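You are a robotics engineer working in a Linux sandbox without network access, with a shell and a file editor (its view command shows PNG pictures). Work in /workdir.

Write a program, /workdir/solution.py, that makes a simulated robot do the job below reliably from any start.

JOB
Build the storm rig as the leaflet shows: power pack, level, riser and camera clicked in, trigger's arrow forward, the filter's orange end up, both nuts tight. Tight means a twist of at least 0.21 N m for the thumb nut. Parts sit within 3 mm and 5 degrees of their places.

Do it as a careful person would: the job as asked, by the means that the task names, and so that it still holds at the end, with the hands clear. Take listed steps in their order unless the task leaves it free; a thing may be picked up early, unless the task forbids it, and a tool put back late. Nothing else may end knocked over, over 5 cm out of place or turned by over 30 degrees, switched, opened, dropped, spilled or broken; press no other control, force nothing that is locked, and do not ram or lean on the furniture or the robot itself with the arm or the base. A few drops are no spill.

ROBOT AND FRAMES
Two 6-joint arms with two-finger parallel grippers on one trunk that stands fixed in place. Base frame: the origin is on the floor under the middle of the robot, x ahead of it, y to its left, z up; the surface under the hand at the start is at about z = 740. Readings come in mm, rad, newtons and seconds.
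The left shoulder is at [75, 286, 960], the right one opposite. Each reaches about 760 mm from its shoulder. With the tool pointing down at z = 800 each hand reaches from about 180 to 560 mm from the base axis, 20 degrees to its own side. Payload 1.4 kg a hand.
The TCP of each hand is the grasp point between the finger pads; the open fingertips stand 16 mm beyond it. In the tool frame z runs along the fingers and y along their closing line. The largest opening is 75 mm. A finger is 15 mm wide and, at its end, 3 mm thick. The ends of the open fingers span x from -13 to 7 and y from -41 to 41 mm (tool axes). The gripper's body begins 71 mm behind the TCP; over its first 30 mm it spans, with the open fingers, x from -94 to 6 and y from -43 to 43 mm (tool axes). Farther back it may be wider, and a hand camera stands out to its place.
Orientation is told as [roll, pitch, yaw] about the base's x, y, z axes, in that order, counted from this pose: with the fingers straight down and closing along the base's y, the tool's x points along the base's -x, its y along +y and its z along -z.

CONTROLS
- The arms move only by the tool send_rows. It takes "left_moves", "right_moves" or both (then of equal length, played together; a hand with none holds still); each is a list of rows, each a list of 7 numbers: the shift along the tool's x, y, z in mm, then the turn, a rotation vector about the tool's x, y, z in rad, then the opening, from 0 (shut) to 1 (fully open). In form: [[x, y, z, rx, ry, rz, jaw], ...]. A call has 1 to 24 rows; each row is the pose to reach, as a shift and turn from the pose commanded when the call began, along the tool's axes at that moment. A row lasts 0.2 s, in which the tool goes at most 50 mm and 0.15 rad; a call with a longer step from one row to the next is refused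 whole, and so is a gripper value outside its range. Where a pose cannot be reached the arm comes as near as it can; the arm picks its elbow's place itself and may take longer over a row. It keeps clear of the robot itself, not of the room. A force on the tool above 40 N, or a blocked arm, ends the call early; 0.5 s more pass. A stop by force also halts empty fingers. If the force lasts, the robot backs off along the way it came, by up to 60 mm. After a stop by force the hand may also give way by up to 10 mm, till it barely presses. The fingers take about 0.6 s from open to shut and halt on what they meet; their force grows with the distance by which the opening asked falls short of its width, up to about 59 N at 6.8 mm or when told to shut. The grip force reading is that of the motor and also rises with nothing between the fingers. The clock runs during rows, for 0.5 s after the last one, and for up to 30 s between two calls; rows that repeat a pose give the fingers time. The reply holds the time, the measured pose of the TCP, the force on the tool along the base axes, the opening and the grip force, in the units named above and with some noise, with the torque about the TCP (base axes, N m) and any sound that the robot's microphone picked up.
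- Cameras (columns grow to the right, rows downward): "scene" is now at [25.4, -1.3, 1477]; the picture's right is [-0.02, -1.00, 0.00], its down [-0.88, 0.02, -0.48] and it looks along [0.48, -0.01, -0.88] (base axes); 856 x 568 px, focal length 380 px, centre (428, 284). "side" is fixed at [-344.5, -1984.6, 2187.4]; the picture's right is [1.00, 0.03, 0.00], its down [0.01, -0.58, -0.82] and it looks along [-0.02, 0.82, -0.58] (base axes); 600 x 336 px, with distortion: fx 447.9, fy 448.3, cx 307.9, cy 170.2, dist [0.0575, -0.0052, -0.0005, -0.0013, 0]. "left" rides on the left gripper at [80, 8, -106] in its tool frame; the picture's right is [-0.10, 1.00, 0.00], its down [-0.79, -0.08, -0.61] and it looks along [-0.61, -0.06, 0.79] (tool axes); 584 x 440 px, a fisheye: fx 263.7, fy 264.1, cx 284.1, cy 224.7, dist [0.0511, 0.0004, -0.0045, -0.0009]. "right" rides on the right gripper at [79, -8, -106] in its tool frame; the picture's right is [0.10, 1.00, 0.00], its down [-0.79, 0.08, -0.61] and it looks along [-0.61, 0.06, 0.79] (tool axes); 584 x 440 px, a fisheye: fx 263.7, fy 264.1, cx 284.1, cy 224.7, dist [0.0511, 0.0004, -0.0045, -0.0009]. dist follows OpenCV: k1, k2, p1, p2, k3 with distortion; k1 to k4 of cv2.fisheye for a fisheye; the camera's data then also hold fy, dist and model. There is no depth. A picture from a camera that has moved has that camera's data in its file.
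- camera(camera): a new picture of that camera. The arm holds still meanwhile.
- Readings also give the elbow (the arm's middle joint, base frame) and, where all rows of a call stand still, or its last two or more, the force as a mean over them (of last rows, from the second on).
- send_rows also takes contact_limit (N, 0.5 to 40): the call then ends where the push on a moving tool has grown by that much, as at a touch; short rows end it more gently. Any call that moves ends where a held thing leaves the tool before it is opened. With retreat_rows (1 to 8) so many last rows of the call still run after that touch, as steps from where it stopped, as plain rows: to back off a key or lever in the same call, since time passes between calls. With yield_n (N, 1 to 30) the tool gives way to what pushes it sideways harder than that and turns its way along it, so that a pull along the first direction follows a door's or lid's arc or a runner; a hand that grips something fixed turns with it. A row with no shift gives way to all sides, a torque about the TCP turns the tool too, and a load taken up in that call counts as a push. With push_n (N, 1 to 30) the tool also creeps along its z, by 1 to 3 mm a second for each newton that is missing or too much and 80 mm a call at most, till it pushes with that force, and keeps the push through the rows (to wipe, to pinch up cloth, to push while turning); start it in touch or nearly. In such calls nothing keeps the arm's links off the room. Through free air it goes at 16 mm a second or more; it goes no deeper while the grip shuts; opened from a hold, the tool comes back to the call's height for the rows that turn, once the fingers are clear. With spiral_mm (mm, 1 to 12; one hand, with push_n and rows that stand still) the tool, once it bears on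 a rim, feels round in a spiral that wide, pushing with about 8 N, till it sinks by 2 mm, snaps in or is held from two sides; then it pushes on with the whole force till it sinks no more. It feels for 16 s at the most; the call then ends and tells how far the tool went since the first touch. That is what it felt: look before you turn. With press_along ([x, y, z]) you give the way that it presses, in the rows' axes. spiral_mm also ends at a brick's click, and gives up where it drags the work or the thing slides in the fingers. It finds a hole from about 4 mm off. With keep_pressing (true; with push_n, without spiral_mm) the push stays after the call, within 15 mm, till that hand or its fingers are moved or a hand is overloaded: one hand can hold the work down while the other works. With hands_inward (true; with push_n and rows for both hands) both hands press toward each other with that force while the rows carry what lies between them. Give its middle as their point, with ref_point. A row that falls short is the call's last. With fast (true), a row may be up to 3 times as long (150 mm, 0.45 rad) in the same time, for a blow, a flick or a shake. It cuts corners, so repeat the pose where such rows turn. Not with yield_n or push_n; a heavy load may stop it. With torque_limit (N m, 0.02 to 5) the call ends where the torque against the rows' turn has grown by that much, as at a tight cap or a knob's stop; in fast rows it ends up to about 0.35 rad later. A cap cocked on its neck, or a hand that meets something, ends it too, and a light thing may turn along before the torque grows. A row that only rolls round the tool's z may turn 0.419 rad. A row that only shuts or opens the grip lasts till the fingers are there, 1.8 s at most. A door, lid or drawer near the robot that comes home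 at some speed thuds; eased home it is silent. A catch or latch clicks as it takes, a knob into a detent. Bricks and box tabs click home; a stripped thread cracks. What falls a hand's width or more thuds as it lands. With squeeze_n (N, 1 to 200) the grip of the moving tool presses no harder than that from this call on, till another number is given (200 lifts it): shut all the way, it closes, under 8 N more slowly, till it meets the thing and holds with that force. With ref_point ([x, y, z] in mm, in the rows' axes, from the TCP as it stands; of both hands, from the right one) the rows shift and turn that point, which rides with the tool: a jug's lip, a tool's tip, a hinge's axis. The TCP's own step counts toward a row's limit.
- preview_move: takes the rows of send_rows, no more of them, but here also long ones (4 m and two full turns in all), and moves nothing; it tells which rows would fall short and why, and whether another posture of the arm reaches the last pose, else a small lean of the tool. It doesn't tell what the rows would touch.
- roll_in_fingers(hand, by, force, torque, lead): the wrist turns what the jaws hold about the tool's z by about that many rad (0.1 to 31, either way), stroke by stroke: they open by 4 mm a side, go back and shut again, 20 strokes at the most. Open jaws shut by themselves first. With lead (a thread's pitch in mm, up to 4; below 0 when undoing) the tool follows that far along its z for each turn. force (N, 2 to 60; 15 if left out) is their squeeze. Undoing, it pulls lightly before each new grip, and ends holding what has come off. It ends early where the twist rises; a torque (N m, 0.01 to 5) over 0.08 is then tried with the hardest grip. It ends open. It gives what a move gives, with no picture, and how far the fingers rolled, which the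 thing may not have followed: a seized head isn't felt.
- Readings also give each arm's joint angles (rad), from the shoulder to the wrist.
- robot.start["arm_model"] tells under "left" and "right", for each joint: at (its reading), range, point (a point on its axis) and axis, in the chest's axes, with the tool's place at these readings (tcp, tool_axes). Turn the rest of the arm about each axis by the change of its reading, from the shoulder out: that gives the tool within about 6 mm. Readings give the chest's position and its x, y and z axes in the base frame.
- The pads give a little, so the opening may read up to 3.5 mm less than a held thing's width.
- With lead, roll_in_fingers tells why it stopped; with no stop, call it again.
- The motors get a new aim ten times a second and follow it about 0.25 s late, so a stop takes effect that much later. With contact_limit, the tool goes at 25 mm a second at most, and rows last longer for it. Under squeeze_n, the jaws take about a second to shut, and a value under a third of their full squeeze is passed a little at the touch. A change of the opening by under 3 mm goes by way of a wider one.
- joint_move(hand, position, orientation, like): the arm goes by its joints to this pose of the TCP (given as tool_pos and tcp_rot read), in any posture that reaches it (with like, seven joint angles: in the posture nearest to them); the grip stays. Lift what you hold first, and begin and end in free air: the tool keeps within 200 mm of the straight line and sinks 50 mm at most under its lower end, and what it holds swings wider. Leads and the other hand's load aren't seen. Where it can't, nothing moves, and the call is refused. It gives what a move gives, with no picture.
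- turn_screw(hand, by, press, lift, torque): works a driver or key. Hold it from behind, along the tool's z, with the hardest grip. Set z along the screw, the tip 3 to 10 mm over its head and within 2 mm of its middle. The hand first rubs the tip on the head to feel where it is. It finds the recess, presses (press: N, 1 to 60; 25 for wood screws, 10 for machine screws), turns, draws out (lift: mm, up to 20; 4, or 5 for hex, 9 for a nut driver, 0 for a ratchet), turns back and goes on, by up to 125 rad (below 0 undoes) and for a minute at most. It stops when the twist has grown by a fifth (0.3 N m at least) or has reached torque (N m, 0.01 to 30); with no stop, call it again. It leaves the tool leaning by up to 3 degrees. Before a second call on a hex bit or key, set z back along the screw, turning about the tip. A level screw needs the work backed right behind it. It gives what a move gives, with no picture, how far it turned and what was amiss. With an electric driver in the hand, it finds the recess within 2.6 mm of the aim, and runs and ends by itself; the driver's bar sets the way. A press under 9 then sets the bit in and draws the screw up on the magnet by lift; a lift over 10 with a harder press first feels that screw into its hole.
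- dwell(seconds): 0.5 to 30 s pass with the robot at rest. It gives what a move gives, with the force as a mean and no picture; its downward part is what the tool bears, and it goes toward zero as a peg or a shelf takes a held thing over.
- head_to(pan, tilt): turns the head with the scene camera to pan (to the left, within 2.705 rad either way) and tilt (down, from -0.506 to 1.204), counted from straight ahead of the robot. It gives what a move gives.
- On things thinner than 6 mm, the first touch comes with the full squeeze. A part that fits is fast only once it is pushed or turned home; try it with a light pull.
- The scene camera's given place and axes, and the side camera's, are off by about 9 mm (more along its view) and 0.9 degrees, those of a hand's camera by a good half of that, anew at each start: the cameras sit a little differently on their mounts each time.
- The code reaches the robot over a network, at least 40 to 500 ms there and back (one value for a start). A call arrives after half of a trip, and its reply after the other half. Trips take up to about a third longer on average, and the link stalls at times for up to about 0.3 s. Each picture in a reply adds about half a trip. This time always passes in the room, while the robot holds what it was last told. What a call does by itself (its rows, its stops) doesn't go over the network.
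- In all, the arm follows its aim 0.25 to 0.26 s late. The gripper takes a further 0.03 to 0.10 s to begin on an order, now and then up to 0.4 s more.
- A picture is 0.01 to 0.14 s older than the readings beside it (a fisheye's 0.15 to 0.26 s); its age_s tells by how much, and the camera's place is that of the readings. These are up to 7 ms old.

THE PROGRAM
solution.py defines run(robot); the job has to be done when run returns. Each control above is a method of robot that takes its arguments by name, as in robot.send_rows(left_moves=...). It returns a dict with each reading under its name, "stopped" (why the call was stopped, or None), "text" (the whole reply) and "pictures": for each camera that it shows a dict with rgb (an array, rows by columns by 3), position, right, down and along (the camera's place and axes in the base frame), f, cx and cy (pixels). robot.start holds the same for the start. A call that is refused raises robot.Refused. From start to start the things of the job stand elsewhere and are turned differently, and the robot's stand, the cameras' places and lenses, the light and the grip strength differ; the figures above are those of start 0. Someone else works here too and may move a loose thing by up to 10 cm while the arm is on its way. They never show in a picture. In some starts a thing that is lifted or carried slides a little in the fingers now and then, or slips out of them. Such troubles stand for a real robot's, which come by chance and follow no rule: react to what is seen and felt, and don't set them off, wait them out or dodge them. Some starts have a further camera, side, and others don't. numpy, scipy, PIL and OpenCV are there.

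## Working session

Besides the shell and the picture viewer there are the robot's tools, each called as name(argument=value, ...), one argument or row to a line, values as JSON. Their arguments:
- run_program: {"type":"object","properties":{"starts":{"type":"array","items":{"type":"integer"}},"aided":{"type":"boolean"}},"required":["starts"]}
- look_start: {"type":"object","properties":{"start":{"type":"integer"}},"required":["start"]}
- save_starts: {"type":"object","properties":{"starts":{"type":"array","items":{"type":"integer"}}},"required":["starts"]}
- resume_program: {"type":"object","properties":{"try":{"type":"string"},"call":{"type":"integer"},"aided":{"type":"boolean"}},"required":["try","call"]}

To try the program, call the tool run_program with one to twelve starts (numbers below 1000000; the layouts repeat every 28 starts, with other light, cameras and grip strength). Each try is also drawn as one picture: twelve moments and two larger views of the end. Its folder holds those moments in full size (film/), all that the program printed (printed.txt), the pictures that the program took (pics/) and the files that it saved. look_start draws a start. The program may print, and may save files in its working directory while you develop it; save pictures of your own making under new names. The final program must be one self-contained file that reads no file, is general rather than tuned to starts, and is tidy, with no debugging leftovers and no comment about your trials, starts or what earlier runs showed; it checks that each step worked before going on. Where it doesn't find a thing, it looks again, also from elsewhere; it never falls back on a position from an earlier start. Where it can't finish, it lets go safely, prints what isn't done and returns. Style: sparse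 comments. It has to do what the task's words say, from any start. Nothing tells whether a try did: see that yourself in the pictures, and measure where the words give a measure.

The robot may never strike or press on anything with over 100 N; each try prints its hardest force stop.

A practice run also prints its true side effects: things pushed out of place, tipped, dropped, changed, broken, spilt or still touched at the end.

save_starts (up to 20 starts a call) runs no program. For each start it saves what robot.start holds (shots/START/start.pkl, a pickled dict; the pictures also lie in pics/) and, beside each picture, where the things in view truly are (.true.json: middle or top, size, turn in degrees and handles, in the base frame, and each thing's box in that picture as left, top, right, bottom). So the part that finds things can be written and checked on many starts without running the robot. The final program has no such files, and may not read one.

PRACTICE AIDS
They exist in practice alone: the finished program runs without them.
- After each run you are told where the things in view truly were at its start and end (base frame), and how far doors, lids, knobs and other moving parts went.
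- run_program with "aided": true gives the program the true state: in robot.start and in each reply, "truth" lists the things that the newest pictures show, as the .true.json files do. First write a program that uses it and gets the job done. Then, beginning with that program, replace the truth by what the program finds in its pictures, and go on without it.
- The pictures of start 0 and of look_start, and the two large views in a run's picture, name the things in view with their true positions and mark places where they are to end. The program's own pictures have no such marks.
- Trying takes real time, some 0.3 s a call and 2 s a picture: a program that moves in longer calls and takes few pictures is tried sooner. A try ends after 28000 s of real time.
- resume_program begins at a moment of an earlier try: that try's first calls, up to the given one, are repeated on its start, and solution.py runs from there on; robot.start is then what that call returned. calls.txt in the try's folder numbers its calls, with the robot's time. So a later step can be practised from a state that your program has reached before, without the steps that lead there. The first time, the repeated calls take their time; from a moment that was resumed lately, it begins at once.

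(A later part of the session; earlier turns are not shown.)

```bash
cd /workdir && cat src/k_job.py
```

```text
# ---------------------------------------------------------------- the job

class Builder(Skills):
    def __init__(self, robot):
        super().__init__(robot)
        self.fitted, self.done, self.attempt, self.placed = {}, 0, None, None
        self.stuck, self.tries = set(), Counter()

    def busy(self):
        return next((arm for arm in self.arms if arm.held), None)

    # -- looking round

    def visit(self, arms, point, span=(200, 300), eyes=()):
        """Looks at a point with a hand's camera, from another side than `eyes`. Gives the view; None if no arm can."""
        def cost(option):
            arm, q = option
            side = unit(apply(arm.kin.frames(q)[3], arm.camera.local[:3, 3]) - point)
            return norm(q - arm.q) + 12 * max((side @ unit(eye - point) for eye in eyes), default=0)
        options = [(arm, q) for arm in arms for q in self.viewpoints(arm, point, *span, self.layout())[:30 if eyes else 6]]
        for arm, q in sorted(options, key=cost)[:3]:
            try:
                self.park(self.other(arm))
                self.travel(arm, q)
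            except NoWay:
                continue
            return self.look(arm)[0]
        return None

    def tour(self):
        """Gauges both arms against the plate and has a close look at every thing."""
        self.survey()
        if not self.plate.known:
            raise Setback('the plate does not show')
        for arm in self.arms:
            for jaw in (FULL_OPENING, 30):
                arm.jaw = jaw
                self.visit([arm], self.middle(self.plate), (260, 340))
            for thing in self.loose():
                if not thing.examined and thing.kind is not LEAFLET and (thing.T[1, 3] < -40) == (arm.side > 0):
                    arm.jaw = self.rng.uniform(15, FULL_OPENING)
                    self.visit([arm], self.middle(thing))
        self.search()

    def search(self):
        """Looks with the head, and with the hands for what that does not show: first where it cannot see."""
        view = self.survey()
        points = grid(np.arange(max(self.table[0, 0], 170) + 20, 720, 40), np.arange(*self.table[:, 1], 40), [TABLE + 10])
        need = 1 + sum(8.0 * (norm(points - t.T[:3, 3]) < 90) for t in self.things if not t.known) + np.zeros(len(points))
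        for _ in range(14):
            if view:
                uv, free = view.pixel(points), np.float32(self.unexplained(view))
                need *= np.where(view.shows(uv) & (view.sample(uv, free) > 0.5), 0.15, 1)
            need *= flat_distances(self.layout(), points) > 0
            if all(t.known or t.fallen for t in self.things):
                return
            near = norm(points[:, None] - points) < 110
            best = (near @ need).argmax()
            need[near[best]] *= 0.5
            view = self.visit(self.arms, points[best], (240, 380))
            if view:
                self.find_missing(view, [0.6])

    def retrieve(self, part):
        """Looks for a part that has fallen: where the head's picture hints at it, under the hand, then all over."""
        head, fall = self.picture(), np.r_[self.middle(part)[:2], TABLE + 10]
        spots = self.odd_spots(head, part, 5)
        hints = [apply(T, part.shape.middle) for merit, T, _ in self.lying_poses(head, part, spots)[:1] if merit > 0.45]
        rest = grid(np.arange(self.table[0, 0] + 40, 680, 150), np.arange(*self.table[:, 1], 150), [TABLE + 10])
        rest = rest[np.argsort(norm(rest - fall))[:12]]
        visited = []
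        for point in [*hints, fall, fall, *spots, *rest]:
            if sum(norm(point - earlier) < 70 for earlier, _ in visited) > (point is fall):
                continue
            view = self.visit(self.arms, point, (190, 300), [eye for earlier, eye in visited if norm(point - earlier) < 70])
            if view:
                visited.append((point, view.camera.T[:3, 3]))
                guesses = self.lying_poses(view, part, self.odd_spots(view, part, 4))
                self.note('guesses', point, [(round(m, 2), apply(T, part.shape.middle).round().tolist(), round(np.degrees(lean_of(T)))) for m, T, _ in guesses[:3]])
                if guesses and guesses[0][0] > 0.33 and self.inspect(part, view, guesses):
                    return

    def inspect(self, part, view, guesses):
        """Makes out from several sides how a fallen part lies."""
        part.reset(None, guesses[0][1], 3 * ADRIFT)
        point, near = self.middle(part), 110 + 1.3 * part.shape.reach
        sights, eyes, guesses = [], [], guesses[:3]
        try:
            for again in (False, True, True):
                if again:
                    part.known = True
                    view = self.visit(self.arms, point, (near, near + 70), eyes)
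                    guesses += self.lying_poses(view, part, [point - part.shape.reach / 3 * EZ * (part.kind is not POST)])[:3] if view else []
                if view:
                    sights.append((self.match(view, part), inv(view.camera.T)))
                    eyes.append(view.camera.T[:3, 3])
        finally:
            part.known = False
        if self.decide(part, sights, guesses):
            return True
        part.not_at.append(point[:2])
        return False

    # -- making room

    def pick_ways(self, part, layout):
        def chastened(found):
            return {key: cost + 1.5 * sum(part.setbacks[k] for k in key) for key, cost in found.items()}
        found = chastened(ways(pick_costs, self.arms, part.kind, part.T, layout))
        if part.kind in FILTERS and abs(part.T[2, 1]) > 0.99:
            costs = {(arm, grip): pick_costs(arm, grip.closing(), part.kind, part.T, layout).min()
                     for arm in self.arms for grip in flush_grips(part.kind)}
            found |= chastened({key: cost for key, cost in costs.items() if np.isfinite(cost)})
        if part.parent is None and (part.fallen or min(found.values(), default=np.inf) > 5):
            found |= chastened(odd_ways(self.arms, part.kind, part.T, layout, self.rng))
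        return found

    def easy_ways(self, kind):
        return {(arm, grip): 0 for arm in self.arms for grip in usable_grips(kind) if grip.cost < 0.2}

    def take_up(self, part, way):
        self.attempt = part, way
        self.pick(part, way)

    def shift_aside(self, part, later):
        """Sets a part where it stands clear of a later layout. False if there is no way to."""
        layout = without(self.layout(part), part)
        way, spot = stopover(part.kind, self.pick_ways(part, layout), self.easy_ways(part.kind), layout, later,
                             self.table, self.rng)
        self.note('aside', part.kind.name, way and way.cost)
        if way:
            self.take_up(part, way)
            self.put_down(way.arm, spot)
        return way is not None

    def movable(self):
        return [t for t in self.loose() if t.kind.grips and t is not self.plate and not t.fallen]

    def rig_for(self, part, plate=None):
        return rig_before(steps_of(part.kind)[-1], self.plate.T if plate is None else plate)

    def clear_the_rig(self):
        """Shifts the parts that would be hard to take once the rig has grown beside them."""
        for part in self.movable():
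            rig, case = self.rig_for(part), (self.arms, part.kind, part.T)
            if (self.tries[part, self.plate] < 2 and np.isinf(pick_cost(*case, rig, True))
                    and pick_cost(*case, rig) > pick_cost(*case, {}) + 0.3):
                self.tries[part, self.plate] += self.shift_aside(part, rig)

    def get_at(self, part):
        """Draws a part nearer, or shifts a neighbour that bars the way to it. False if neither helps."""
        kind, layout = part.kind, without(self.layout(part), part)
        if part.parent is None and (part.fallen or kind.top and kind.top[2] < 20) and self.tries[part] < 5:
            way, shift = drag_plan(self.arms, part, layout, self.table, self.rng)
            if way:
                self.note('drag', kind.name, shift, way.cost)
                self.attempt = part, way
                self.tries[part] += 1
                self.drag(part, way, shift)
                return True
        now = min(self.pick_ways(part, layout).values(), default=np.inf)
        for other in sorted(self.movable(), key=lambda t: -t.shape.reach):
            if other is not part and norm(other.T[:3, 3] - part.T[:3, 3]) < 350 and self.tries[part, other] < 2:
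                found = self.pick_ways(part, without(layout, other))
                if min(found.values(), default=np.inf) < now - 0.7:
                    self.tries[part, other] += 1
                    if self.shift_aside(other, {**self.rig_for(other), **lane(min(found, key=found.get)[0], part.T)}):
                        return True
        return False

    def place_plate(self):
        plate = self.plate
        if self.busy():
            self.put_back(self.busy())
        goal, blockers = plate_plan(self.arms, plate, self.layout(), self.table, set(self.movable()) - self.stuck)
        self.note('plate', plate.T[:2, 3], np.degrees(yaw_of(plate.T)), goal[:2, 3], np.degrees(yaw_of(goal)), [t.kind.name for t in blockers])
        swept = {Ghost(PLATE.shape, i): (T, 10) for i, T in enumerate(slide(plate.T, goal, 6))}
        for part in blockers:
            if not (part.known and self.shift_aside(part, {**swept, **self.rig_for(part, goal)})):
                self.stuck |= {part} if part.known else set()
                raise Setback(f'the {part.kind.name} cannot be shifted')
        if max(gap(plate.T, goal) * np.array([1, 100])) > 5:
            way = plate_way(self.arms, plate, slide(plate.T, goal, 9), self.layout())
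            if way is None:
                raise Setback('the plate cannot be slid into reach')
            self.slide_plate(way, goal)
            if max(gap(plate.T, goal) * np.array([1, 200])) > 20:
                raise Setback('the plate did not follow the hand')
        self.placed = plate.T

    # -- the steps

    def seat_of(self, step):
        kind, under, at = STEPS[step]
        return Seat(self.plate if under is None else self.fitted[under], pose(at), kind.entry, kind.drop)

    def candidates(self, step):
        """The parts that may serve for a step; one that sits badly on the rig comes first."""
        parts = [t for t in self.present() if t.kind is STEPS[step][0] and t not in self.fitted.values()]
        return [t for t in parts if t.rides_on(self.plate)] or parts

    def seat_ways(self, step, part):
        base, at, _, _ = self.seat_of(step)
        return ways(seat_costs, self.arms, part.kind, base.T @ at, without(self.layout(base), part), True)

    def passing(self, part, first, second):
        """A meeting of the hands that leads on: to a `second` way, to one that can right the part, or to any."""
        kind, layout = part.kind, without(self.layout(), part)
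        grips = usable_grips(kind) + any_grips(kind)
        takers = {(arm, grip): grip.cost + cost for grip, cost in zip(grips, cost_to_go(kind, grips))
                  for arm in self.arms if cost < STAGE + PASSING}
        plan = meeting(kind, first, {**takers, **second}, layout, self.table, self.rng)
        if plan is None:
            goals = sorted(second, key=second.get)[:8]
            helpers = {(self.other(arm), grip): PASSING + grip.cost for grip in grips[-150:] for arm, goal in goals
                       if hand_gap(grip, goal) > HANDS_APART + 3}
            plan = meeting(kind, first, helpers, layout, self.table, self.rng)
        return plan

    def onward(self, part, first, second, limit=np.inf):
        """The best way on from the `first` ways to the `second`, by a spot on the table or by a meeting of the hands."""
        kind, layout, best = part.kind, without(self.layout(part), part), (limit, None, None)
        least = min(first.values(), default=np.inf) + min(second.values(), default=np.inf)
        for rest, cost, links in sorted(zip(kind.rests, *righting(kind)), key=lambda item: item[1]):
            if least + 2 + cost < best[0]:
                takers = {(arm, grip): cost + grip.cost for arm in self.arms for grip in links} if cost else second
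                way, spot = stopover(kind, first, takers, layout, {}, self.table, self.rng, rest)
                best = min(best, (way.cost + 2, way, spot) if way else best, key=lambda option: option[0])
        if least + PASSING + 4 < best[0]:
            plan = self.passing(part, first, second)
            best = min(best, (plan.cost + PASSING, plan.give, plan) if plan else best, key=lambda option: option[0])
        return best

    def choose(self, step):
        """The part to take for a step, how, and what to do with it if it has to be gripped anew."""
        options = []
        for part in self.candidates(step):
            first, second = self.pick_ways(part, without(self.layout(part), part)), self.seat_ways(step, part)
            way = best_way(first, second)
            if way:
                options.append((way.cost, way, None, part))
            if way is None or way.cost > 4 and part.kind not in RACKED:
                options.append((*self.onward(part, first, second, way.cost if way else np.inf), part))
        return min((option for option in options if option[1]), key=lambda option: option[0], default=[None] * 4)[1:]

    def take_for(self, step):
        name = STEPS[step][0].name
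        if not self.candidates(step):
            raise Setback(f'no {name} is in sight')
        way, then, part = self.choose(step)
        if way:
            self.note('step', step, name, way.arm.name, np.degrees(lean_of(part.T @ way.grip.T @ TOOL_DOWN)).round(), round(way.cost, 1), then is not None)
            self.take_up(part, way)
            self.hand_on(way.arm, then)
        elif not any(self.get_at(part) for part in self.candidates(step)):
            raise Setback(f'there is no way to bring a {name} to its place')

    def hand_on(self, arm, then):
        if isinstance(then, Meeting):
            self.note('pass', arm.held.kind.name, then.take.arm.name, then.T[:3, 3], round(then.cost, 1), then.take.grip.fine)
            self.pass_on(then)
        elif then is not None:
            self.note('down', round(np.degrees(lean_of(then))))
            self.put_down(arm, then)

    def regrip(self, arm, step):
        """Sets the held part down to take it anew, or passes it to the other hand."""
        then = self.onward(arm.held, {(arm, self.actual_grip(arm)): 0}, self.seat_ways(step, arm.held))[2]
        if then is None:
            raise Setback(f'the {arm.held.kind.name} cannot be gripped anew')
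        self.hand_on(arm, then)

    def fetch(self, step):
        """Gets the step's part into a hand, with a grip that serves at its seat."""
        kind, (base, at, _, _) = STEPS[step][0], self.seat_of(step)
        if not self.busy():
            self.clear_the_rig()
        for _ in range(9):
            arm = self.busy()
            if arm is None:
                self.take_for(step)
            elif arm.held.kind is not kind or arm.failures > 1:
                self.put_back(arm)
            elif arm.grip.fine and np.isfinite(seat_costs(arm, self.actual_grip(arm), kind, base.T @ at, self.layout(base), 0).min()):
                return arm
            else:
                self.regrip(arm, step)
        raise Setback(f'the {kind.name} cannot be gripped as its place asks')

    def put_back(self, arm):
        """Returns the held part to its stand, to a free spot on the table, or to where it lay."""
        part, kind, grip = arm.held, arm.held.kind, self.actual_grip(arm)
        if kind in RACKED:
            stand, local = part.rack
            if grip.fine and np.isfinite(pick_costs(arm, grip, kind, stand.T @ local, self.layout(stand), 0).min()):
                return self.insert(arm, Seat(stand, local, (kind.lift - 8) * EZ, 0.0))
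            return self.put_down(arm, part.haunts[0])
        spot = stopover(kind, {(arm, grip): 0}, self.easy_ways(kind), self.layout(part), self.rig_for(part),
                        self.table, self.rng)[1]
        self.put_down(arm, part.haunts[0] if spot is None else spot)

    def adopt(self, part, step):
        """Takes a part that has fallen into its seat as put there."""
        seat, found = self.seat_of(step), self.seat_ways(step, part)
        arm, grip = min(found, key=found.get)
        twin = self.best_twin(seat_costs, arm, grip, part.kind, seat.base.T @ seat.at, without(self.layout(seat.base), part))
        self.go(arm, backed(raised(seat.base.T @ seat.at, max(0, short_of(seat, part))) @ twin @ grip.T, NUT_BACK_OFF + 15))
        doubtful = short_of(seat, part) > 2
        self.set_seated(part, seat)
        self.finish(arm, part, seat, doubtful)

    def do_step(self, step):
        if step <= steps_of(RISER)[0] and max(gap(self.plate.T, self.placed) * np.array([1, 200])) > 18:
            self.place_plate()
        seat = self.seat_of(step)
        if not (step in self.fitted and self.fitted[step].known):
            self.fitted.pop(step, None)
            part = next((t for t in self.candidates(step) if t.fallen and t.parent is None and lies_in(seat, t)), None)
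            if part and not self.busy() and self.seat_ways(step, part):
                self.adopt(part, step)
            else:
                arm = self.fetch(step)
                part = arm.held
                self.insert(arm, seat)
            self.fitted[step] = part
        if STEPS[step][0] is NUT:
            self.screw(self.fitted[step], seat)

    # -- setbacks

    def withdraw(self, arm):
        if clearance(arm, arm.q[None], arm.opening, self.obstacles(arm))[0][0] < 12:
            self.back_off(arm, 30)
        self.park(arm)

    def recover(self, thorough):
        """Takes the hands away and looks at everything. `thorough`: what is missing may have been knocked over."""
        if self.busy():
            self.busy().failures += 1
            self.survey()
            return
        if self.attempt:
            part, way = self.attempt
            part.setbacks.update([way.arm, way.grip])
            if part.known and part not in self.fitted.values() and (part.fallen or part.setbacks.total() == 6):
                part.haunts = [part.T]
                part.lose(fallen=True)
        self.attempt = None
        for arm in self.arms:
            self.withdraw(arm)
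        self.search()
        for part in self.things:
            if not part.known and part.kind.rests and (part.fallen or thorough):
                self.retrieve(part)

    def persist(self, action, *arguments, tries=9):
        for attempt in range(tries):
            try:
                if attempt:
                    self.recover(attempt > 1)
                action(*arguments)
                self.attempt = None
                return
            except Setback as setback:
                print(f'Setback: {setback}.')
        raise Setback('too many setbacks')

    def build(self):
        self.swing_clear()
        self.persist(self.tour)
        self.persist(self.place_plate)
        for step in range(len(STEPS)):
            self.persist(self.do_step, step)
            self.done += 1

    def leave(self):
        """Lets go of what a hand still holds and takes both hands clear."""
        for arm in self.arms:
            for action in (self.put_back, self.put_back, self.release, self.withdraw, self.withdraw):
                try:
                    if arm.held or action == self.withdraw:
                        action(arm)
                except Setback as setback:
                    print(f'Setback: {setback}.')

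    def release(self, arm):
        lowest = apply(arm.held.T, arm.held.shape.skin)[:, 2].min()
        try:
            self.straight(arm, raised(arm.T, TABLE - lowest - 3), 5, contact_limit=5)
        finally:
            self.let_go(arm, 8)


def run(robot):
    builder = Builder(robot)
    try:
        builder.build()
    except Setback as setback:
        print(f'Stopped: {setback}.')
    builder.leave()
    left = [kind.name for kind, _, _ in STEPS[builder.done:]]
    print('Not done: ' + ', '.join(left) + '.' if left else 'The storm rig is built.')
```

```bash
cd /workdir && cat src/j_skills.py src/i_hands.py
```

```text
# ---------------------------------------------------------------- handling parts

Seat = namedtuple('Seat', 'base at entry drop')
GRIP_SPREAD = np.array([1.0, 0.3, 1.0, 0.01, 0.015, 0.01])
CREEP_SPREAD = np.array([0.3, 0.05, 0.3, 0.002, 0.005, 0.002])
SLIDE_SPREAD = np.array([3, 0.3, 3, 0.01, 0.08, 0.02])
SEAT_SPREAD = np.array([0.4, 0.4, 0.4, 0.006, 0.006, 0.012])
PITCH, THREAD, TIGHT = 1.25, 7.0, 0.29


def short_of(seat, part):
    return (inv(seat.base.T @ seat.at) @ part.T)[:3, 3] @ unit(seat.entry)


def mouth_of(seat):
    """How far short of its seat a part has surely entered."""
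    return 0.9 * norm(seat.entry) - 3


def lies_in(seat, part):
    T = inv(seat.base.T @ seat.at) @ part.T
    return (short_of(seat, part) < mouth_of(seat) and norm(np.cross(T[:3, 3], unit(seat.entry))) < 4
            and gap(part.kind.twins, T)[1].min() < 0.2)


class Skills(Hands):
    def see_held(self, view, arm, slid):
        """Follows the part in the hand; with `slid` it is also looked for farther down and turned in the fingers."""
        part = arm.held
        self.belief.loosen(arm.grasp.slot, CREEP_SPREAD)
        if slid:
            match, (M, spread) = self.match(view, part), self.expected(view, part)
            downs = unit(np.array([EZ, -EZ @ arm.T[:3, :3] * (1, 0, 1)]))
            moves = np.vstack([*(pose(length * downs) for length in (0, 4, 8, 12, 16)),
                               pose(8 * EZ) @ spin(1, np.array([-0.24, -0.12, 0.12, 0.24])) @ pose(-8 * EZ)])[1:]
            merits = [self.fit(match, inv(view.camera.T) @ arm.T @ move @ inv(arm.T) @ part.T, BETWEEN_VIEWS / 2).merit
                      for move in moves]
            if max(merits) > max(merits[0], self.fit(match, M, spread).merit - 0.1) + 0.18:
                arm.grasp.local = moves[np.argmax(merits)] @ arm.grasp.local
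                self.belief.loosen(arm.grasp.slot, SLIDE_SPREAD)
                self.note('slid', untwist(moves[np.argmax(merits)]), np.round(merits, 2).tolist())
        if self.track(view, part, least=0.3) is False and slid:
            self.belief.loosen(arm.grasp.slot, SLIDE_SPREAD)
            self.track(view, part)

    def watch(self, arm, base=None, slid=False):
        """Looks at the part in the hand and at what it is to meet. A pinched filter shows only edge-on."""
        before = base and base.T
        view, _ = self.look(arm, *filter(None, [base]))
        if not (arm.held.kind in FILTERS and arm.grip.width < 5):
            self.see_held(view, arm, slid)
        if base and (base not in self.present() or norm(base.T[:3, 3] - before[:3, 3]) > 15):
            raise Setback(f'the {base.kind.name} does not stand as expected')

    def witness(self, arm, base):
        """The other hand's camera checks from the side how the part sits in the fingers."""
        other, point = self.other(arm), self.middle(arm.held)
        options = self.viewpoints(other, point, 170, 280, self.obstacles(other), 500)
        sights = unit(apply(other.kin.frames(options)[3], other.camera.local[:3, 3]) - point)
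        for q in options[np.argsort(-np.abs(sights @ arm.T[:3, 1]))[:3]]:
            try:
                self.travel(other, q)
            except NoWay:
                continue
            view = self.look(other, base)[0]
            self.see_fingers(view, arm)
            before = arm.grasp.local
            self.belief.loosen(arm.grasp.slot, SLIDE_SPREAD)
            self.see_held(view, arm, True)
            self.note('witness', untwist(inv(before) @ arm.grasp.local) * np.r_[1, 1, 1, 57, 57, 57])
            return self.park(other)

    def tool_for(self, arm, T):
        """The tool's pose that brings the held part to T."""
        return T @ inv(arm.held.T) @ arm.T

    def best_twin(self, costs, arm, grip, kind, T, layout):
        for margin in (1, 0):
            found = costs(arm, grip, kind, T, layout, margin)
            if np.isfinite(found.min()):
                return kind.twins[found.argmin()]
        raise Setback(f'there is no room for the hand at the {kind.name}')

    def actual_grip(self, arm):
        return replace(arm.grip, T=inv(arm.held.T) @ arm.T)

    def held_twin(self, costs, arm, T, base=None):
        return self.best_twin(costs, arm, self.actual_grip(arm), arm.held.kind, T, self.layout(base))

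    def close_in(self, arm, thing, hold):
        """Brings the open fingers round a thing. `hold` is the tool's pose in the thing's frame."""
        def check():
            seen = self.look(arm, thing)[1][thing]
            if thing.kind.round:
                thing.local = thing.local @ spin(2, yaw_of(inv(thing.T) @ before))
            if seen is False and not self.other(arm).held or max(gap(before, thing.T) / np.array([18, 0.25])) > 1:
                raise Setback(f'the {thing.kind.name} does not stand as expected')
            q = arm.kin.joints(backed(thing.T @ hold, np.array([0, 15, 30])))
            if clearance(arm, q, arm.jaw, without(self.obstacles(arm, thing), thing))[0].min() < -5:
                raise Setback(f'something stands in the way to the {thing.kind.name}')
        before = thing.T
        self.go(arm, backed(thing.T @ hold, BACK_OFF))
        check()
        self.reach(arm, backed(thing.T @ hold, BACK_OFF - 5), 8)
        self.reach(arm, backed(thing.T @ hold, 26), 3, 10)
        check()
        if gap(arm.T, backed(thing.T @ hold, 26))[0] > 4:
            self.reach(arm, backed(thing.T @ hold, 26), 3, 10)
        if arm.grip.width == FULL_OPENING:
            return self.straddle(arm, thing, thing.T @ hold)
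        if self.straight(arm, thing.T @ hold, 6, contact_limit=14):
            self.straight(arm, backed(arm.T, 5), 6)
        self.reach(arm, thing.T @ hold, 1.3, 6, contact_limit=14)

    def straddle(self, arm, part, T, roll=0.08):
        """One fingertip pushes a flat filter along; the other is then rolled down past its far edge."""
        def rolled(angles):
            return tip @ twist(np.multiply.outer(angles, np.r_[0, 0, 0, np.cross(EY, down)])) @ inv(tip)
        tip, down = pose((0, FULL_OPENING / 2, FINGER[0, 0])), -EZ @ T[:3, :3]
        self.reach(arm, raised(T @ pose(5 * EY) @ rolled(roll), 3), 1.2, 4)
        self.straight(arm, raised(arm.T, -10), 2, contact_limit=3)
        self.press(arm, -EZ, 2, 4)
        self.note('tip down', apply(arm.T, [[0, 37.5, 16], [0, -37.5, 16]]))
        along = -T[:3, 1] @ arm.T[:3, :3]
        self.play(arm, line(np.eye(4), pose(20 * along), 12), push_n=2, press_along=down.tolist())
        self.note('pushed', apply(arm.T, [[0, 37.5, 16], [0, -37.5, 16]]))
        share = np.linspace(0.1, 1, 10)
        self.play(arm, pose(np.outer(share, 3 * along)) @ rolled(-roll * share), push_n=10, press_along=down.tolist())
        self.note('rolled', apply(arm.T, [[0, 37.5, 16], [0, -37.5, 16]]))
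        part.local = pose(T[:3, 1] * ((arm.T - T)[:3, 3] @ T[:3, 1])) @ part.local

    def back_off(self, arm, distance=BACK_OFF):
        path = line(arm.T, backed(arm.T, distance), int(distance))
        path = path[np.cumprod(joint_room(arm.kin.joints(path)) > 0) > 0]
        if len(path):
            self.straight(arm, path[-1], 14)

    def let_go(self, arm, play=4.0, distance=BACK_OFF):
        arm.held = None
        self.set_jaw(arm, open_for(arm.grip, play))
        arm.bear(0)
        self.back_off(arm, distance)

    def take_hold(self, part, way, hold=None):
        arm, grip, kind = way.arm, way.grip, part.kind
        if hold is None:
            hold = self.best_twin(pick_costs, arm, grip.closing(), kind, part.T, without(self.layout(part), part)) @ grip.T
        arm.jaw, arm.grip, closing = open_for(grip), grip, replace(grip, T=hold).closing().T
        self.close_in(arm, part, closing)
        offset = untwist(inv(arm.T) @ part.T @ closing) * (1, 0, 1, 0, 1, 0)
        self.set_jaw(arm, 0)
        if not arm.holds():
            self.let_go(arm, 9)
            raise Setback(f'the fingers did not get hold of the {kind.name}')
        arm.held, arm.aim, arm.failures = part, arm.told(arm.q), 0
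        arm.sure = grip.fine and isinstance(part.parent, (Thing, type(None))) and not part.fallen
        arm.grasp.reset(arm, twist(offset), GRIP_SPREAD * (1 if arm.sure else (2, 2, 2, 4, 3, 4)))
        part.reset(arm.grasp, inv(grip.T), np.zeros(6))
        arm.bear(kind.mass)

    def pick(self, part, way):
        kind, seated = part.kind, part.rides_on(self.plate)
        self.take_hold(part, way)
        part.haunts, sunk = [part.T], max(TABLE - apply(part.T, part.shape.skin)[:, 2].min(), 0)
        lift = part.T[:3, :3] @ seat_offsets(kind)[2] if seated else lift_offsets(kind)[-1] + sunk * EZ
        self.reach(way.arm, pose(lift) @ way.arm.T, 4, 8)

    def put_down(self, arm, spot):
        part = arm.held
        spot = spot @ self.held_twin(pick_costs, arm, spot)
        self.go(arm, self.tool_for(arm, raised(spot, 22)))
        self.watch(arm, slid=True)
        if flat_distances(self.layout(part), apply(spot, part.shape.skin)).min() < -2:
            raise Setback(f'the spot for the {part.kind.name} is not free')
        self.reach(arm, self.tool_for(arm, raised(spot, 5)), 2, 8)
        if self.straight(arm, self.tool_for(arm, raised(spot, -5)), 3, contact_limit=5) and (part.T - spot)[2, 3] > 3:
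            self.press(arm, -EZ, 4)
        part.fallen = lean_of(spot) > 0.05
        if part.fallen:
            part.reset(None, spot, ADRIFT)
        else:
            part.reset(None, levelled(part.T), on_table(3, 0.04))
        part.setbacks.clear()
        self.let_go(arm, 8)
        if self.look(arm, part)[1][part] is False:
            part.lose(fallen=True)
            raise Setback(f'the {part.kind.name} did not stay as it was set down')

    def pass_on(self, plan):
        """One hand takes a part over from the other."""
        giver = plan.give.arm
        self.go(giver, self.tool_for(giver, plan.T))
        self.watch(giver, slid=True)
        self.take_hold(giver.held, plan.take, plan.hold)
        self.let_go(giver, 9)

    def slide_plate(self, way, goal):
        """The plate is too heavy to carry: the hand takes half of its weight and slides it. The arm gives like a spring."""
        arm, plate = way.arm, self.plate
        self.take_hold(plate, way)
        try:
            stopped = self.straight(arm, raised(arm.T, 8), 6)
            for _ in range(36):
                here, strain = levelled(plate.T), inv(arm.aim) @ arm.told(arm.q)
                steps = max(gap(here, goal) / np.array([18, 0.09]))
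                if stopped or steps < 0.25 or norm(strain[:3, 3]) > 85:
                    break
                stopped = self.straight(arm, slide(here, goal, int(steps) + 2)[1] @ inv(here) @ arm.T, 10)
            self.note('strain', untwist(strain) * np.r_[1, 1, 1, 57, 57, 57], _)
            if not stopped:
                self.play(arm, line(np.eye(4), inv(arm.aim) @ arm.told(arm.q), 12))
        finally:
            plate.reset(None, levelled(plate.T), on_table(5, 0.05))
            plate.known, plate.fallen = True, False
            self.let_go(arm, 8)
        self.look(arm, plate)

    def drag(self, part, way, shift):
        """Draws a part over the table with shut fingertips."""
        arm, before = way.arm, part.T
        arm.jaw = 0
        self.go(arm, raised(part.T @ way.grip.T, 25))
        for height in (12, 5):
            if self.look(arm, part)[1][part] is False or norm(self.middle(part) - apply(before, part.shape.middle)) > 18:
                raise Setback(f'the {part.kind.name} does not stand as expected')
            moved = self.middle(part) - apply(before, part.shape.middle)
            self.reach(arm, pose(moved + height * EZ) @ before @ way.grip.T, 1.0, 6)
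        self.straight(arm, raised(arm.T, -12), 3, contact_limit=4)
        self.press(arm, -EZ, 8)
        start = arm.T
        for share in np.linspace(0, 1, int(norm(shift) / 25) + 2)[1:]:
            self.straight(arm, pose(share * shift + (arm.T - start)[2, 3] * EZ) @ start, 6, push_n=8,
                          press_along=(-EZ @ arm.T[:3, :3]).tolist())
        part.reset(None, pose((arm.T - start)[:3, 3] * (1, 1, 0)) @ part.T, adjoint(inv(pose(R=part.T[:3, :3]))) * on_table(10, 0.2))
        self.reach(arm, raised(arm.T, 25), 5, 10)
        if not self.look(arm, part)[1][part] and part.fallen:
            raise Setback(f'the {part.kind.name} has not moved as expected')

    # -- fitting

    def press(self, arm, direction, force, rows=6, **options):
        along = direction @ arm.T[:3, :3]
        return self.play(arm, [np.eye(4)] * rows, push_n=force, press_along=along.tolist(), **options)

    def press_home(self, arm, part):
        """Presses on a part's top with shut fingertips; it then lies flat in its seat."""
        def over(height):
            return backed(pose(apply(part.T, part.kind.top) + height * EZ, turn), FINGER[0, 0])
        turn = arm.T[:3, :3]
        self.set_jaw(arm, 0)
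        self.reach(arm, over(20), 3, 12)
        self.look(arm, part)
        self.reach(arm, over(8), 1.5, 8)
        self.straight(arm, over(-4), 3, contact_limit=5)
        for force in (12, 18, 24) if part.kind.clicks else (8,):
            if not self.clicked():
                self.press(arm, -EZ, force, 8)
        self.reach(arm, over(30), 6, 10)

    def engage(self, arm, seat, twin, aside, unsure):
        """One try at working the held part into its seat, aimed `aside` of the middle."""
        kind, (base, at, entry, drop) = arm.held.kind, seat
        depth, out = norm(entry), unit(entry)

        def tool(distance, up=0.0):
            return self.tool_for(arm, base.T @ at @ pose(distance * out + up * EZ + aside) @ twin)
        self.go(arm, tool(depth + HOVER, 10))
        self.sounds.clear()
        self.watch(arm, base, slid=True)
        if unsure:
            self.witness(arm, base)
        # That a long part has slid hardly shows.
        spare = 3.5 * (kind in RACKED)
        for height, within, speed in ((6, 1.5, 8), (3, 0.9, 4)):
            self.reach(arm, tool(depth + height + spare), within, speed, contact_limit=16)
            self.watch(arm, base)
        self.note('aimed', (inv(base.T @ at) @ arm.held.T)[:3, 3])
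        self.reach(arm, tool(depth + 2.5 + spare), 0.9, 4)
        self.straight(arm, tool(drop - 2), 3, contact_limit=6)
        touch = short_of(seat, arm.held)
        self.note('lowered', (inv(base.T @ at) @ arm.held.T)[:3, 3])
        if touch > max(mouth_of(seat), drop + 3):
            self.press(arm, -base.T[:3, :3] @ out, 10, spiral_mm=3)
            self.note('spiral', (inv(base.T @ at) @ arm.held.T)[:3, 3])
        if not (drop or self.clicked() or short_of(seat, arm.held) > mouth_of(seat)):
            self.press(arm, -base.T[:3, :3] @ out, 12, 8)
        self.watch(arm, base)
        self.note('seen', (inv(base.T @ at) @ arm.held.T)[:3, 3])
        if short_of(seat, arm.held) > depth + 1 and out[2]:
            arm.grasp.local = pose((touch - depth) * -EZ @ arm.T[:3, :3]) @ arm.grasp.local

    def insert(self, arm, seat):
        """Brings the held part into a seat, which lies at `at` in the frame of `base`, and leaves it there."""
        part, (base, at, entry, drop) = arm.held, seat
        twin, out = self.held_twin(seat_costs, arm, base.T @ at, base), unit(entry)
        part.haunts[1:] = [base.T @ at @ pose(share * entry) @ twin for share in (0, 0.5, 1)]
        for attempt in range(4):
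            doubts = attempt + arm.failures + (part.kind in RACKED) * (2 - arm.sure)
            self.engage(arm, seat, twin, np.cross(out, self.rng.normal(size=3)) * 0.5 * (attempt > 1), doubts > 1)
            short = short_of(seat, part)
            if self.clicked() or short < max(drop + 4, mouth_of(seat) * (attempt > 0)):
                self.set_seated(part, seat)
                self.let_go(arm, distance=NUT_BACK_OFF if part.kind is NUT else BACK_OFF)
                return self.finish(arm, part, seat, short > drop + 3)
            self.reach(arm, pose((norm(entry) + HOVER - short) * base.T[:3, :3] @ out) @ arm.T, 4, 8)
        raise Setback(f'the {part.kind.name} did not go home')

    def set_seated(self, part, seat):
        out, short = unit(seat.entry), short_of(seat, part) * (part.kind is NUT)
        twin = min(part.kind.twins, key=lambda twin: gap(seat.base.T @ seat.at @ twin, part.T)[1])
        part.reset(seat.base, seat.at @ pose(short * out) @ twin, SEAT_SPREAD + 1.5 * np.r_[out, 0, 0, 0])
        part.fallen = False

    def finish(self, arm, part, seat, doubtful):
        """Checks a part that has been left in its seat, and presses it home if need be."""
        kind, seen = part.kind, self.look(arm, part)[1][part]
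        self.note('left', (inv(seat.base.T @ seat.at) @ part.T)[:3, 3], self.sounds, seen)
        if kind.top and (not self.clicked() if kind.clicks else doubtful or seen is False or short_of(seat, part) > 2):
            self.press_home(arm, part)
            seen = self.look(arm, part)[1][part]
            self.note('pressed home', (inv(seat.base.T @ seat.at) @ part.T)[:3, 3], self.sounds, seen)
        if kind.clicks and self.clicked():
            return
        if seen is False:
            part.lose(fallen=True)
        if kind.clicks or seen is False or kind is not NUT and short_of(seat, part) > 3:
            raise Setback(f'the {kind.name} is not home')

    # -- screwing

    def twist_on(self, arm, rows):
        return float(np.dot(self.play(arm, rows)[arm.name + '_ft_torque'], -arm.T[:3, 2]))

    def stroke_range(self, arm, nut, grip):
        """The longest run of turns about a nut, clockwise, that the hand has room for."""
        yaws = np.arange(0, -4 * PI, -0.035)
        tools = pose(nut.T[:3, 3]) @ spin(2, yaws) @ grip.T
        free = set(roomy(arm, tools, open_for(grip, 5), without(self.layout(nut), nut))[0])
        runs = [list(run) for fits, run in itertools.groupby(range(len(yaws)), free.__contains__) if fits]
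        return yaws[max(runs, key=len, default=[])]

    def snug(self, arm, tools, friction):
        """Turns on in small steps while the twist grows. True once the nut is tight."""
        twists = []
        for before, T in itertools.pairwise(arm.told(arm.kin.joints(tools))):
            twists.append(self.twist_on(arm, [inv(before) @ T] * 2) - friction)
            if len(twists) > 2 and np.mean(twists[-3:]) > TIGHT:
                self.note('snug', np.round(twists, 2).tolist())
                return True
            if len(twists) > 11 and np.mean(twists[-3:]) < 0.06:
                break
        self.note('not snug', np.round(twists, 2).tolist())
        return False

    def screw(self, nut, seat):
        """Runs a nut down its stud stroke by stroke, and tightens it."""
        def tools(turns):
            return pose(nut.T[:3, 3]) @ spin(2, turns) @ grip.T

        def place():
            return np.abs(wrap(yaws - yaw_of(arm.T @ inv(grip.T)))).argmin()
        grip, frictions = usable_grips(NUT)[0], []
        arm, yaws = max(((arm, self.stroke_range(arm, nut, grip)) for arm in self.arms), key=lambda way: len(way[1]))
        if len(yaws) < 25:
            raise Setback('there is no room to turn the nut')
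        arm.grip, arm.jaw = grip, open_for(grip, 5)
        above = raised(tools(yaws), NUT_BACK_OFF - 8)
        self.go(arm, above[np.minimum(joint_room(arm.kin.joints(above)), 0.15).argmax()])
        self.look(arm, nut)
        self.reach(arm, tools(yaws[place()]), 2, 6, contact_limit=10)
        for _ in range(int(3 * THREAD / PITCH * 2 * PI / np.ptp(yaws))):
            self.follow(arm, arm.kin.joints(tools(yaws[place()::-1])))
            if self.look(arm, nut)[1][nut] is False:
                nut.lose()
                raise Setback('the nut is not on its stud')
            self.reach(arm, tools(yaws[0]), 1.2, 6)
            self.set_jaw(arm, 0)
            if not arm.holds():
                self.let_go(arm, 5, NUT_BACK_OFF)
                raise Setback('the fingers did not get hold of the nut')
            helix = raised(tools(yaws), (yaws - yaws[0]) * PITCH / (2 * PI) - 0.5)
            tight = False
            if self.follow(arm, arm.kin.joints(helix), torque_limit=0.12):
                tight = self.snug(arm, helix[place():], np.median(frictions or 0.08))
            else:
                frictions.append(self.twist_on(arm, [np.eye(4)]))
            nut.local = raised(nut.local, (yaws[place()] - yaws[0]) * PITCH / (2 * PI))
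            self.belief.loosen(nut.slot, [0.3, 0.3, 0.4, 0, 0, 0])
            self.note('stroke', np.ptp(yaws), (inv(seat.at) @ nut.local)[:3, 3], np.round(frictions[-1:], 2).tolist())
            self.set_jaw(arm, open_for(grip, 5))
            if tight:
                self.back_off(arm, NUT_BACK_OFF)
                self.look(arm, nut)
                if (inv(seat.at) @ nut.local)[2, 3] > 3:
                    raise Setback('the nut binds before it bears on the roof')
                return
        raise Setback('the nut does not get tight')


# ---------------------------------------------------------------- moving

PARKED = np.array([-1.5, -0.1, 1.8, 1.3, 1.57, 0])
ROW_MM, ROW_RAD, ROWS = 44.0, 0.13, 24


def paced(start, poses, limits):
    """Picks rows from closely spaced poses, so that the hand starts and stops gently and keeps to the limits."""
    shift, turn = gap(np.vstack([start[None], poses[:-1]]), poses)
    steps = np.maximum(shift, turn * ROW_MM / ROW_RAD)
    gone = np.cumsum(steps)
    limits = np.minimum(limits, np.sqrt(36 + 18 * np.minimum(gone, gone[-1] - gone)))
    rows, spent = [], 0.0
    for i, cost in enumerate(steps / limits):
        if spent + cost > 1 and i:
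            rows.append(poses[i - 1])
            spent = 0.0
        spent += cost
    return np.array(rows + [poses[-1]])


class Hands(Eyes):
    def other(self, arm):
        return self.arms[arm is self.arms[0]]

    def layout(self, base=None):
        """The things that no hand holds, with their doubt against `base` or the plate."""
        free = [t for t in self.present() if not any(t.rides_on(arm) for arm in self.arms)]
        return {t: (t.T, min(t.doubt(base or self.plate), 20)) for t in free}

    def obstacles(self, arm, base=None):
        other = self.other(arm)
        return {**self.layout(base), **body(other, other.q, other.opening), **({other.held: (other.held.T, 3)} if other.held else {})}

    def command(self, name, **arguments):
        try:
            return self.take(getattr(self.robot, name)(**arguments))
        except self.robot.Refused as refusal:
            raise Setback(f'a move was refused: {refusal}')

    def play(self, arm, rows, **options):
        """Sends rows: poses in the tool's axes."""
        arm.aim = arm.aim @ rows[-1]
        rows = [[*row.tolist(), float(arm.jaw / FULL_OPENING)] for row in untwist(np.asarray(rows))]
        reply = self.command('send_rows', **{arm.name + '_moves': rows}, **options)
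        if arm.held and not arm.holds():
            part, arm.held, arm.jaw = arm.held, None, FULL_OPENING
            part.lose(fallen=True)
            part.not_at.clear()
            arm.bear(0)
            raise Setback(f'the {part.kind.name} slipped out of the fingers')
        return reply

    def follow(self, arm, q, limits=ROW_MM, **options):
        """Runs along closely spaced joint readings. Gives the reply of a call that was stopped, else None."""
        poses = paced(arm.told(arm.q), arm.told(q), limits)
        poses = np.vstack([poses, poses[[-1, -1]]])
        for part in np.array_split(poses, -(-len(poses) // ROWS)):
            reply = self.play(arm, inv(arm.told(arm.q)) @ part, **options)
            if reply['stopped']:
                return reply
            shift, turn = gap(arm.told(arm.q), part[-1])
            if shift > 25 or turn > 0.15:
                raise Setback(f'the {arm.name} arm fell short of its way')
        return None

    def straight(self, arm, T, speed=ROW_MM, **options):
        shift, turn = gap(arm.T, T)
        q = arm.kin.joints(line(arm.T, T, int(max(shift, 300 * turn)) + 1))
        if joint_room(q[-1]) < -0.01:
            raise Setback(f'the {arm.name} arm cannot reach there')
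        return self.follow(arm, q, speed, **options)

    def reach(self, arm, T, within=0.6, speed=ROW_MM, **options):
        """Goes straight to T and takes up what the soft joints leave."""
        for _ in range(3):
            shift, turn = gap(arm.T, T)
            if max(shift, 120 * turn) < within:
                break
            if self.straight(arm, T, speed, **options) and gap(arm.T, T)[0] > 3:
                raise Setback(f'the {arm.name} hand met something on its way')

    def travel(self, arm, q):
        """Goes to joint readings: an empty hand high over anything that may have been moved, a load low."""
        if joint_room(q) < -0.03:
            raise NoWay(f'the {arm.name} arm cannot reach there')
        things = self.layout()
        load = apply(inv(arm.T) @ arm.held.T, arm.held.shape.skin) if arm.held else ()
        for floor in [TABLE + 6] if arm.held else [TABLE + 95, TABLE]:
            found = route(arm, q, max(arm.opening, arm.jaw), self.obstacles(arm), load, floor,
                          lambda X: fall_risk(X, things, self.table), self.rng)
            if found:
                if self.follow(arm, found[0], np.clip(1.1 * found[1], 10, ROW_MM)):
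                    raise Setback(f'the {arm.name} arm was stopped on its way')
                return
        raise NoWay(f'there is no free way for the {arm.name} arm')

    def park(self, arm):
        if np.abs(arm.q - PARKED).max() > 0.1:
            self.travel(arm, PARKED)

    def go(self, arm, T):
        if not self.other(arm).held:
            self.park(self.other(arm))
        self.travel(arm, arm.kin.joints(T))

    def set_jaw(self, arm, opening, **options):
        arm.jaw = opening
        return self.play(arm, [np.eye(4)], **options)

    def swing_clear(self):
        """Lifts both hands over anything that may stand on the table and swings them aside."""
        for arm in self.arms:
            high = np.clip(arm.q - (0, 0.22, 0, 0, 0, 0), *(LIMITS + (0.05, -0.05)).T)
            q = np.vstack([joint_line(arm, arm.q, high, 4.0)[1:], joint_line(arm, high, PARKED, 4.0)[1:]])
            if self.follow(arm, q):
                raise Setback(f'the {arm.name} arm met something on its way')

    def viewpoints(self, arm, point, near, far, layout, count=160):
        """Joint readings at which the hand's camera has a free view of a point."""
        heading = np.arctan2(point[1] + 300 * arm.side, point[0] - 60)
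        yaw, tilt, across, up, distance = self.rng.uniform([-1.1, -0.15, -0.4, 0.15, near],
                                                           [1.1, 0.75, 0.4, 0.5, far], (count, 5)).T
        cameras = spin(2, heading + yaw) @ spin(1, -tilt) @ TOOL_DOWN @ arm.camera.local
        rays = (cameras[:, :3, :3] @ unit(np.c_[across, -up, np.ones(count)])[..., None])[..., 0]
        cameras[:, :3, 3] = point - distance[:, None] * rays
        q = arm.kin.joints(cameras @ inv(arm.camera.local))
        sight = point + np.linspace(0.12, 0.8, 30)[:, None] * (cameras[:, None, :3, 3] - point)
        screens = {thing: (T, 0) for thing, (T, _) in layout.items() if thing is not self.other(arm).held}
        hidden = (distances(screens | {Ghost(SHELF, 0): (np.eye(4), 12)}, sight, 0) < 5).any(1)
        things, table, own = clearance(arm, q, FULL_OPENING, layout)
        free = (joint_room(q) > 0.15) & (things > 22) & (table > 45) & (own > 10)
        return q[free & ~hidden] if (free & ~hidden).any() else q[free]
```

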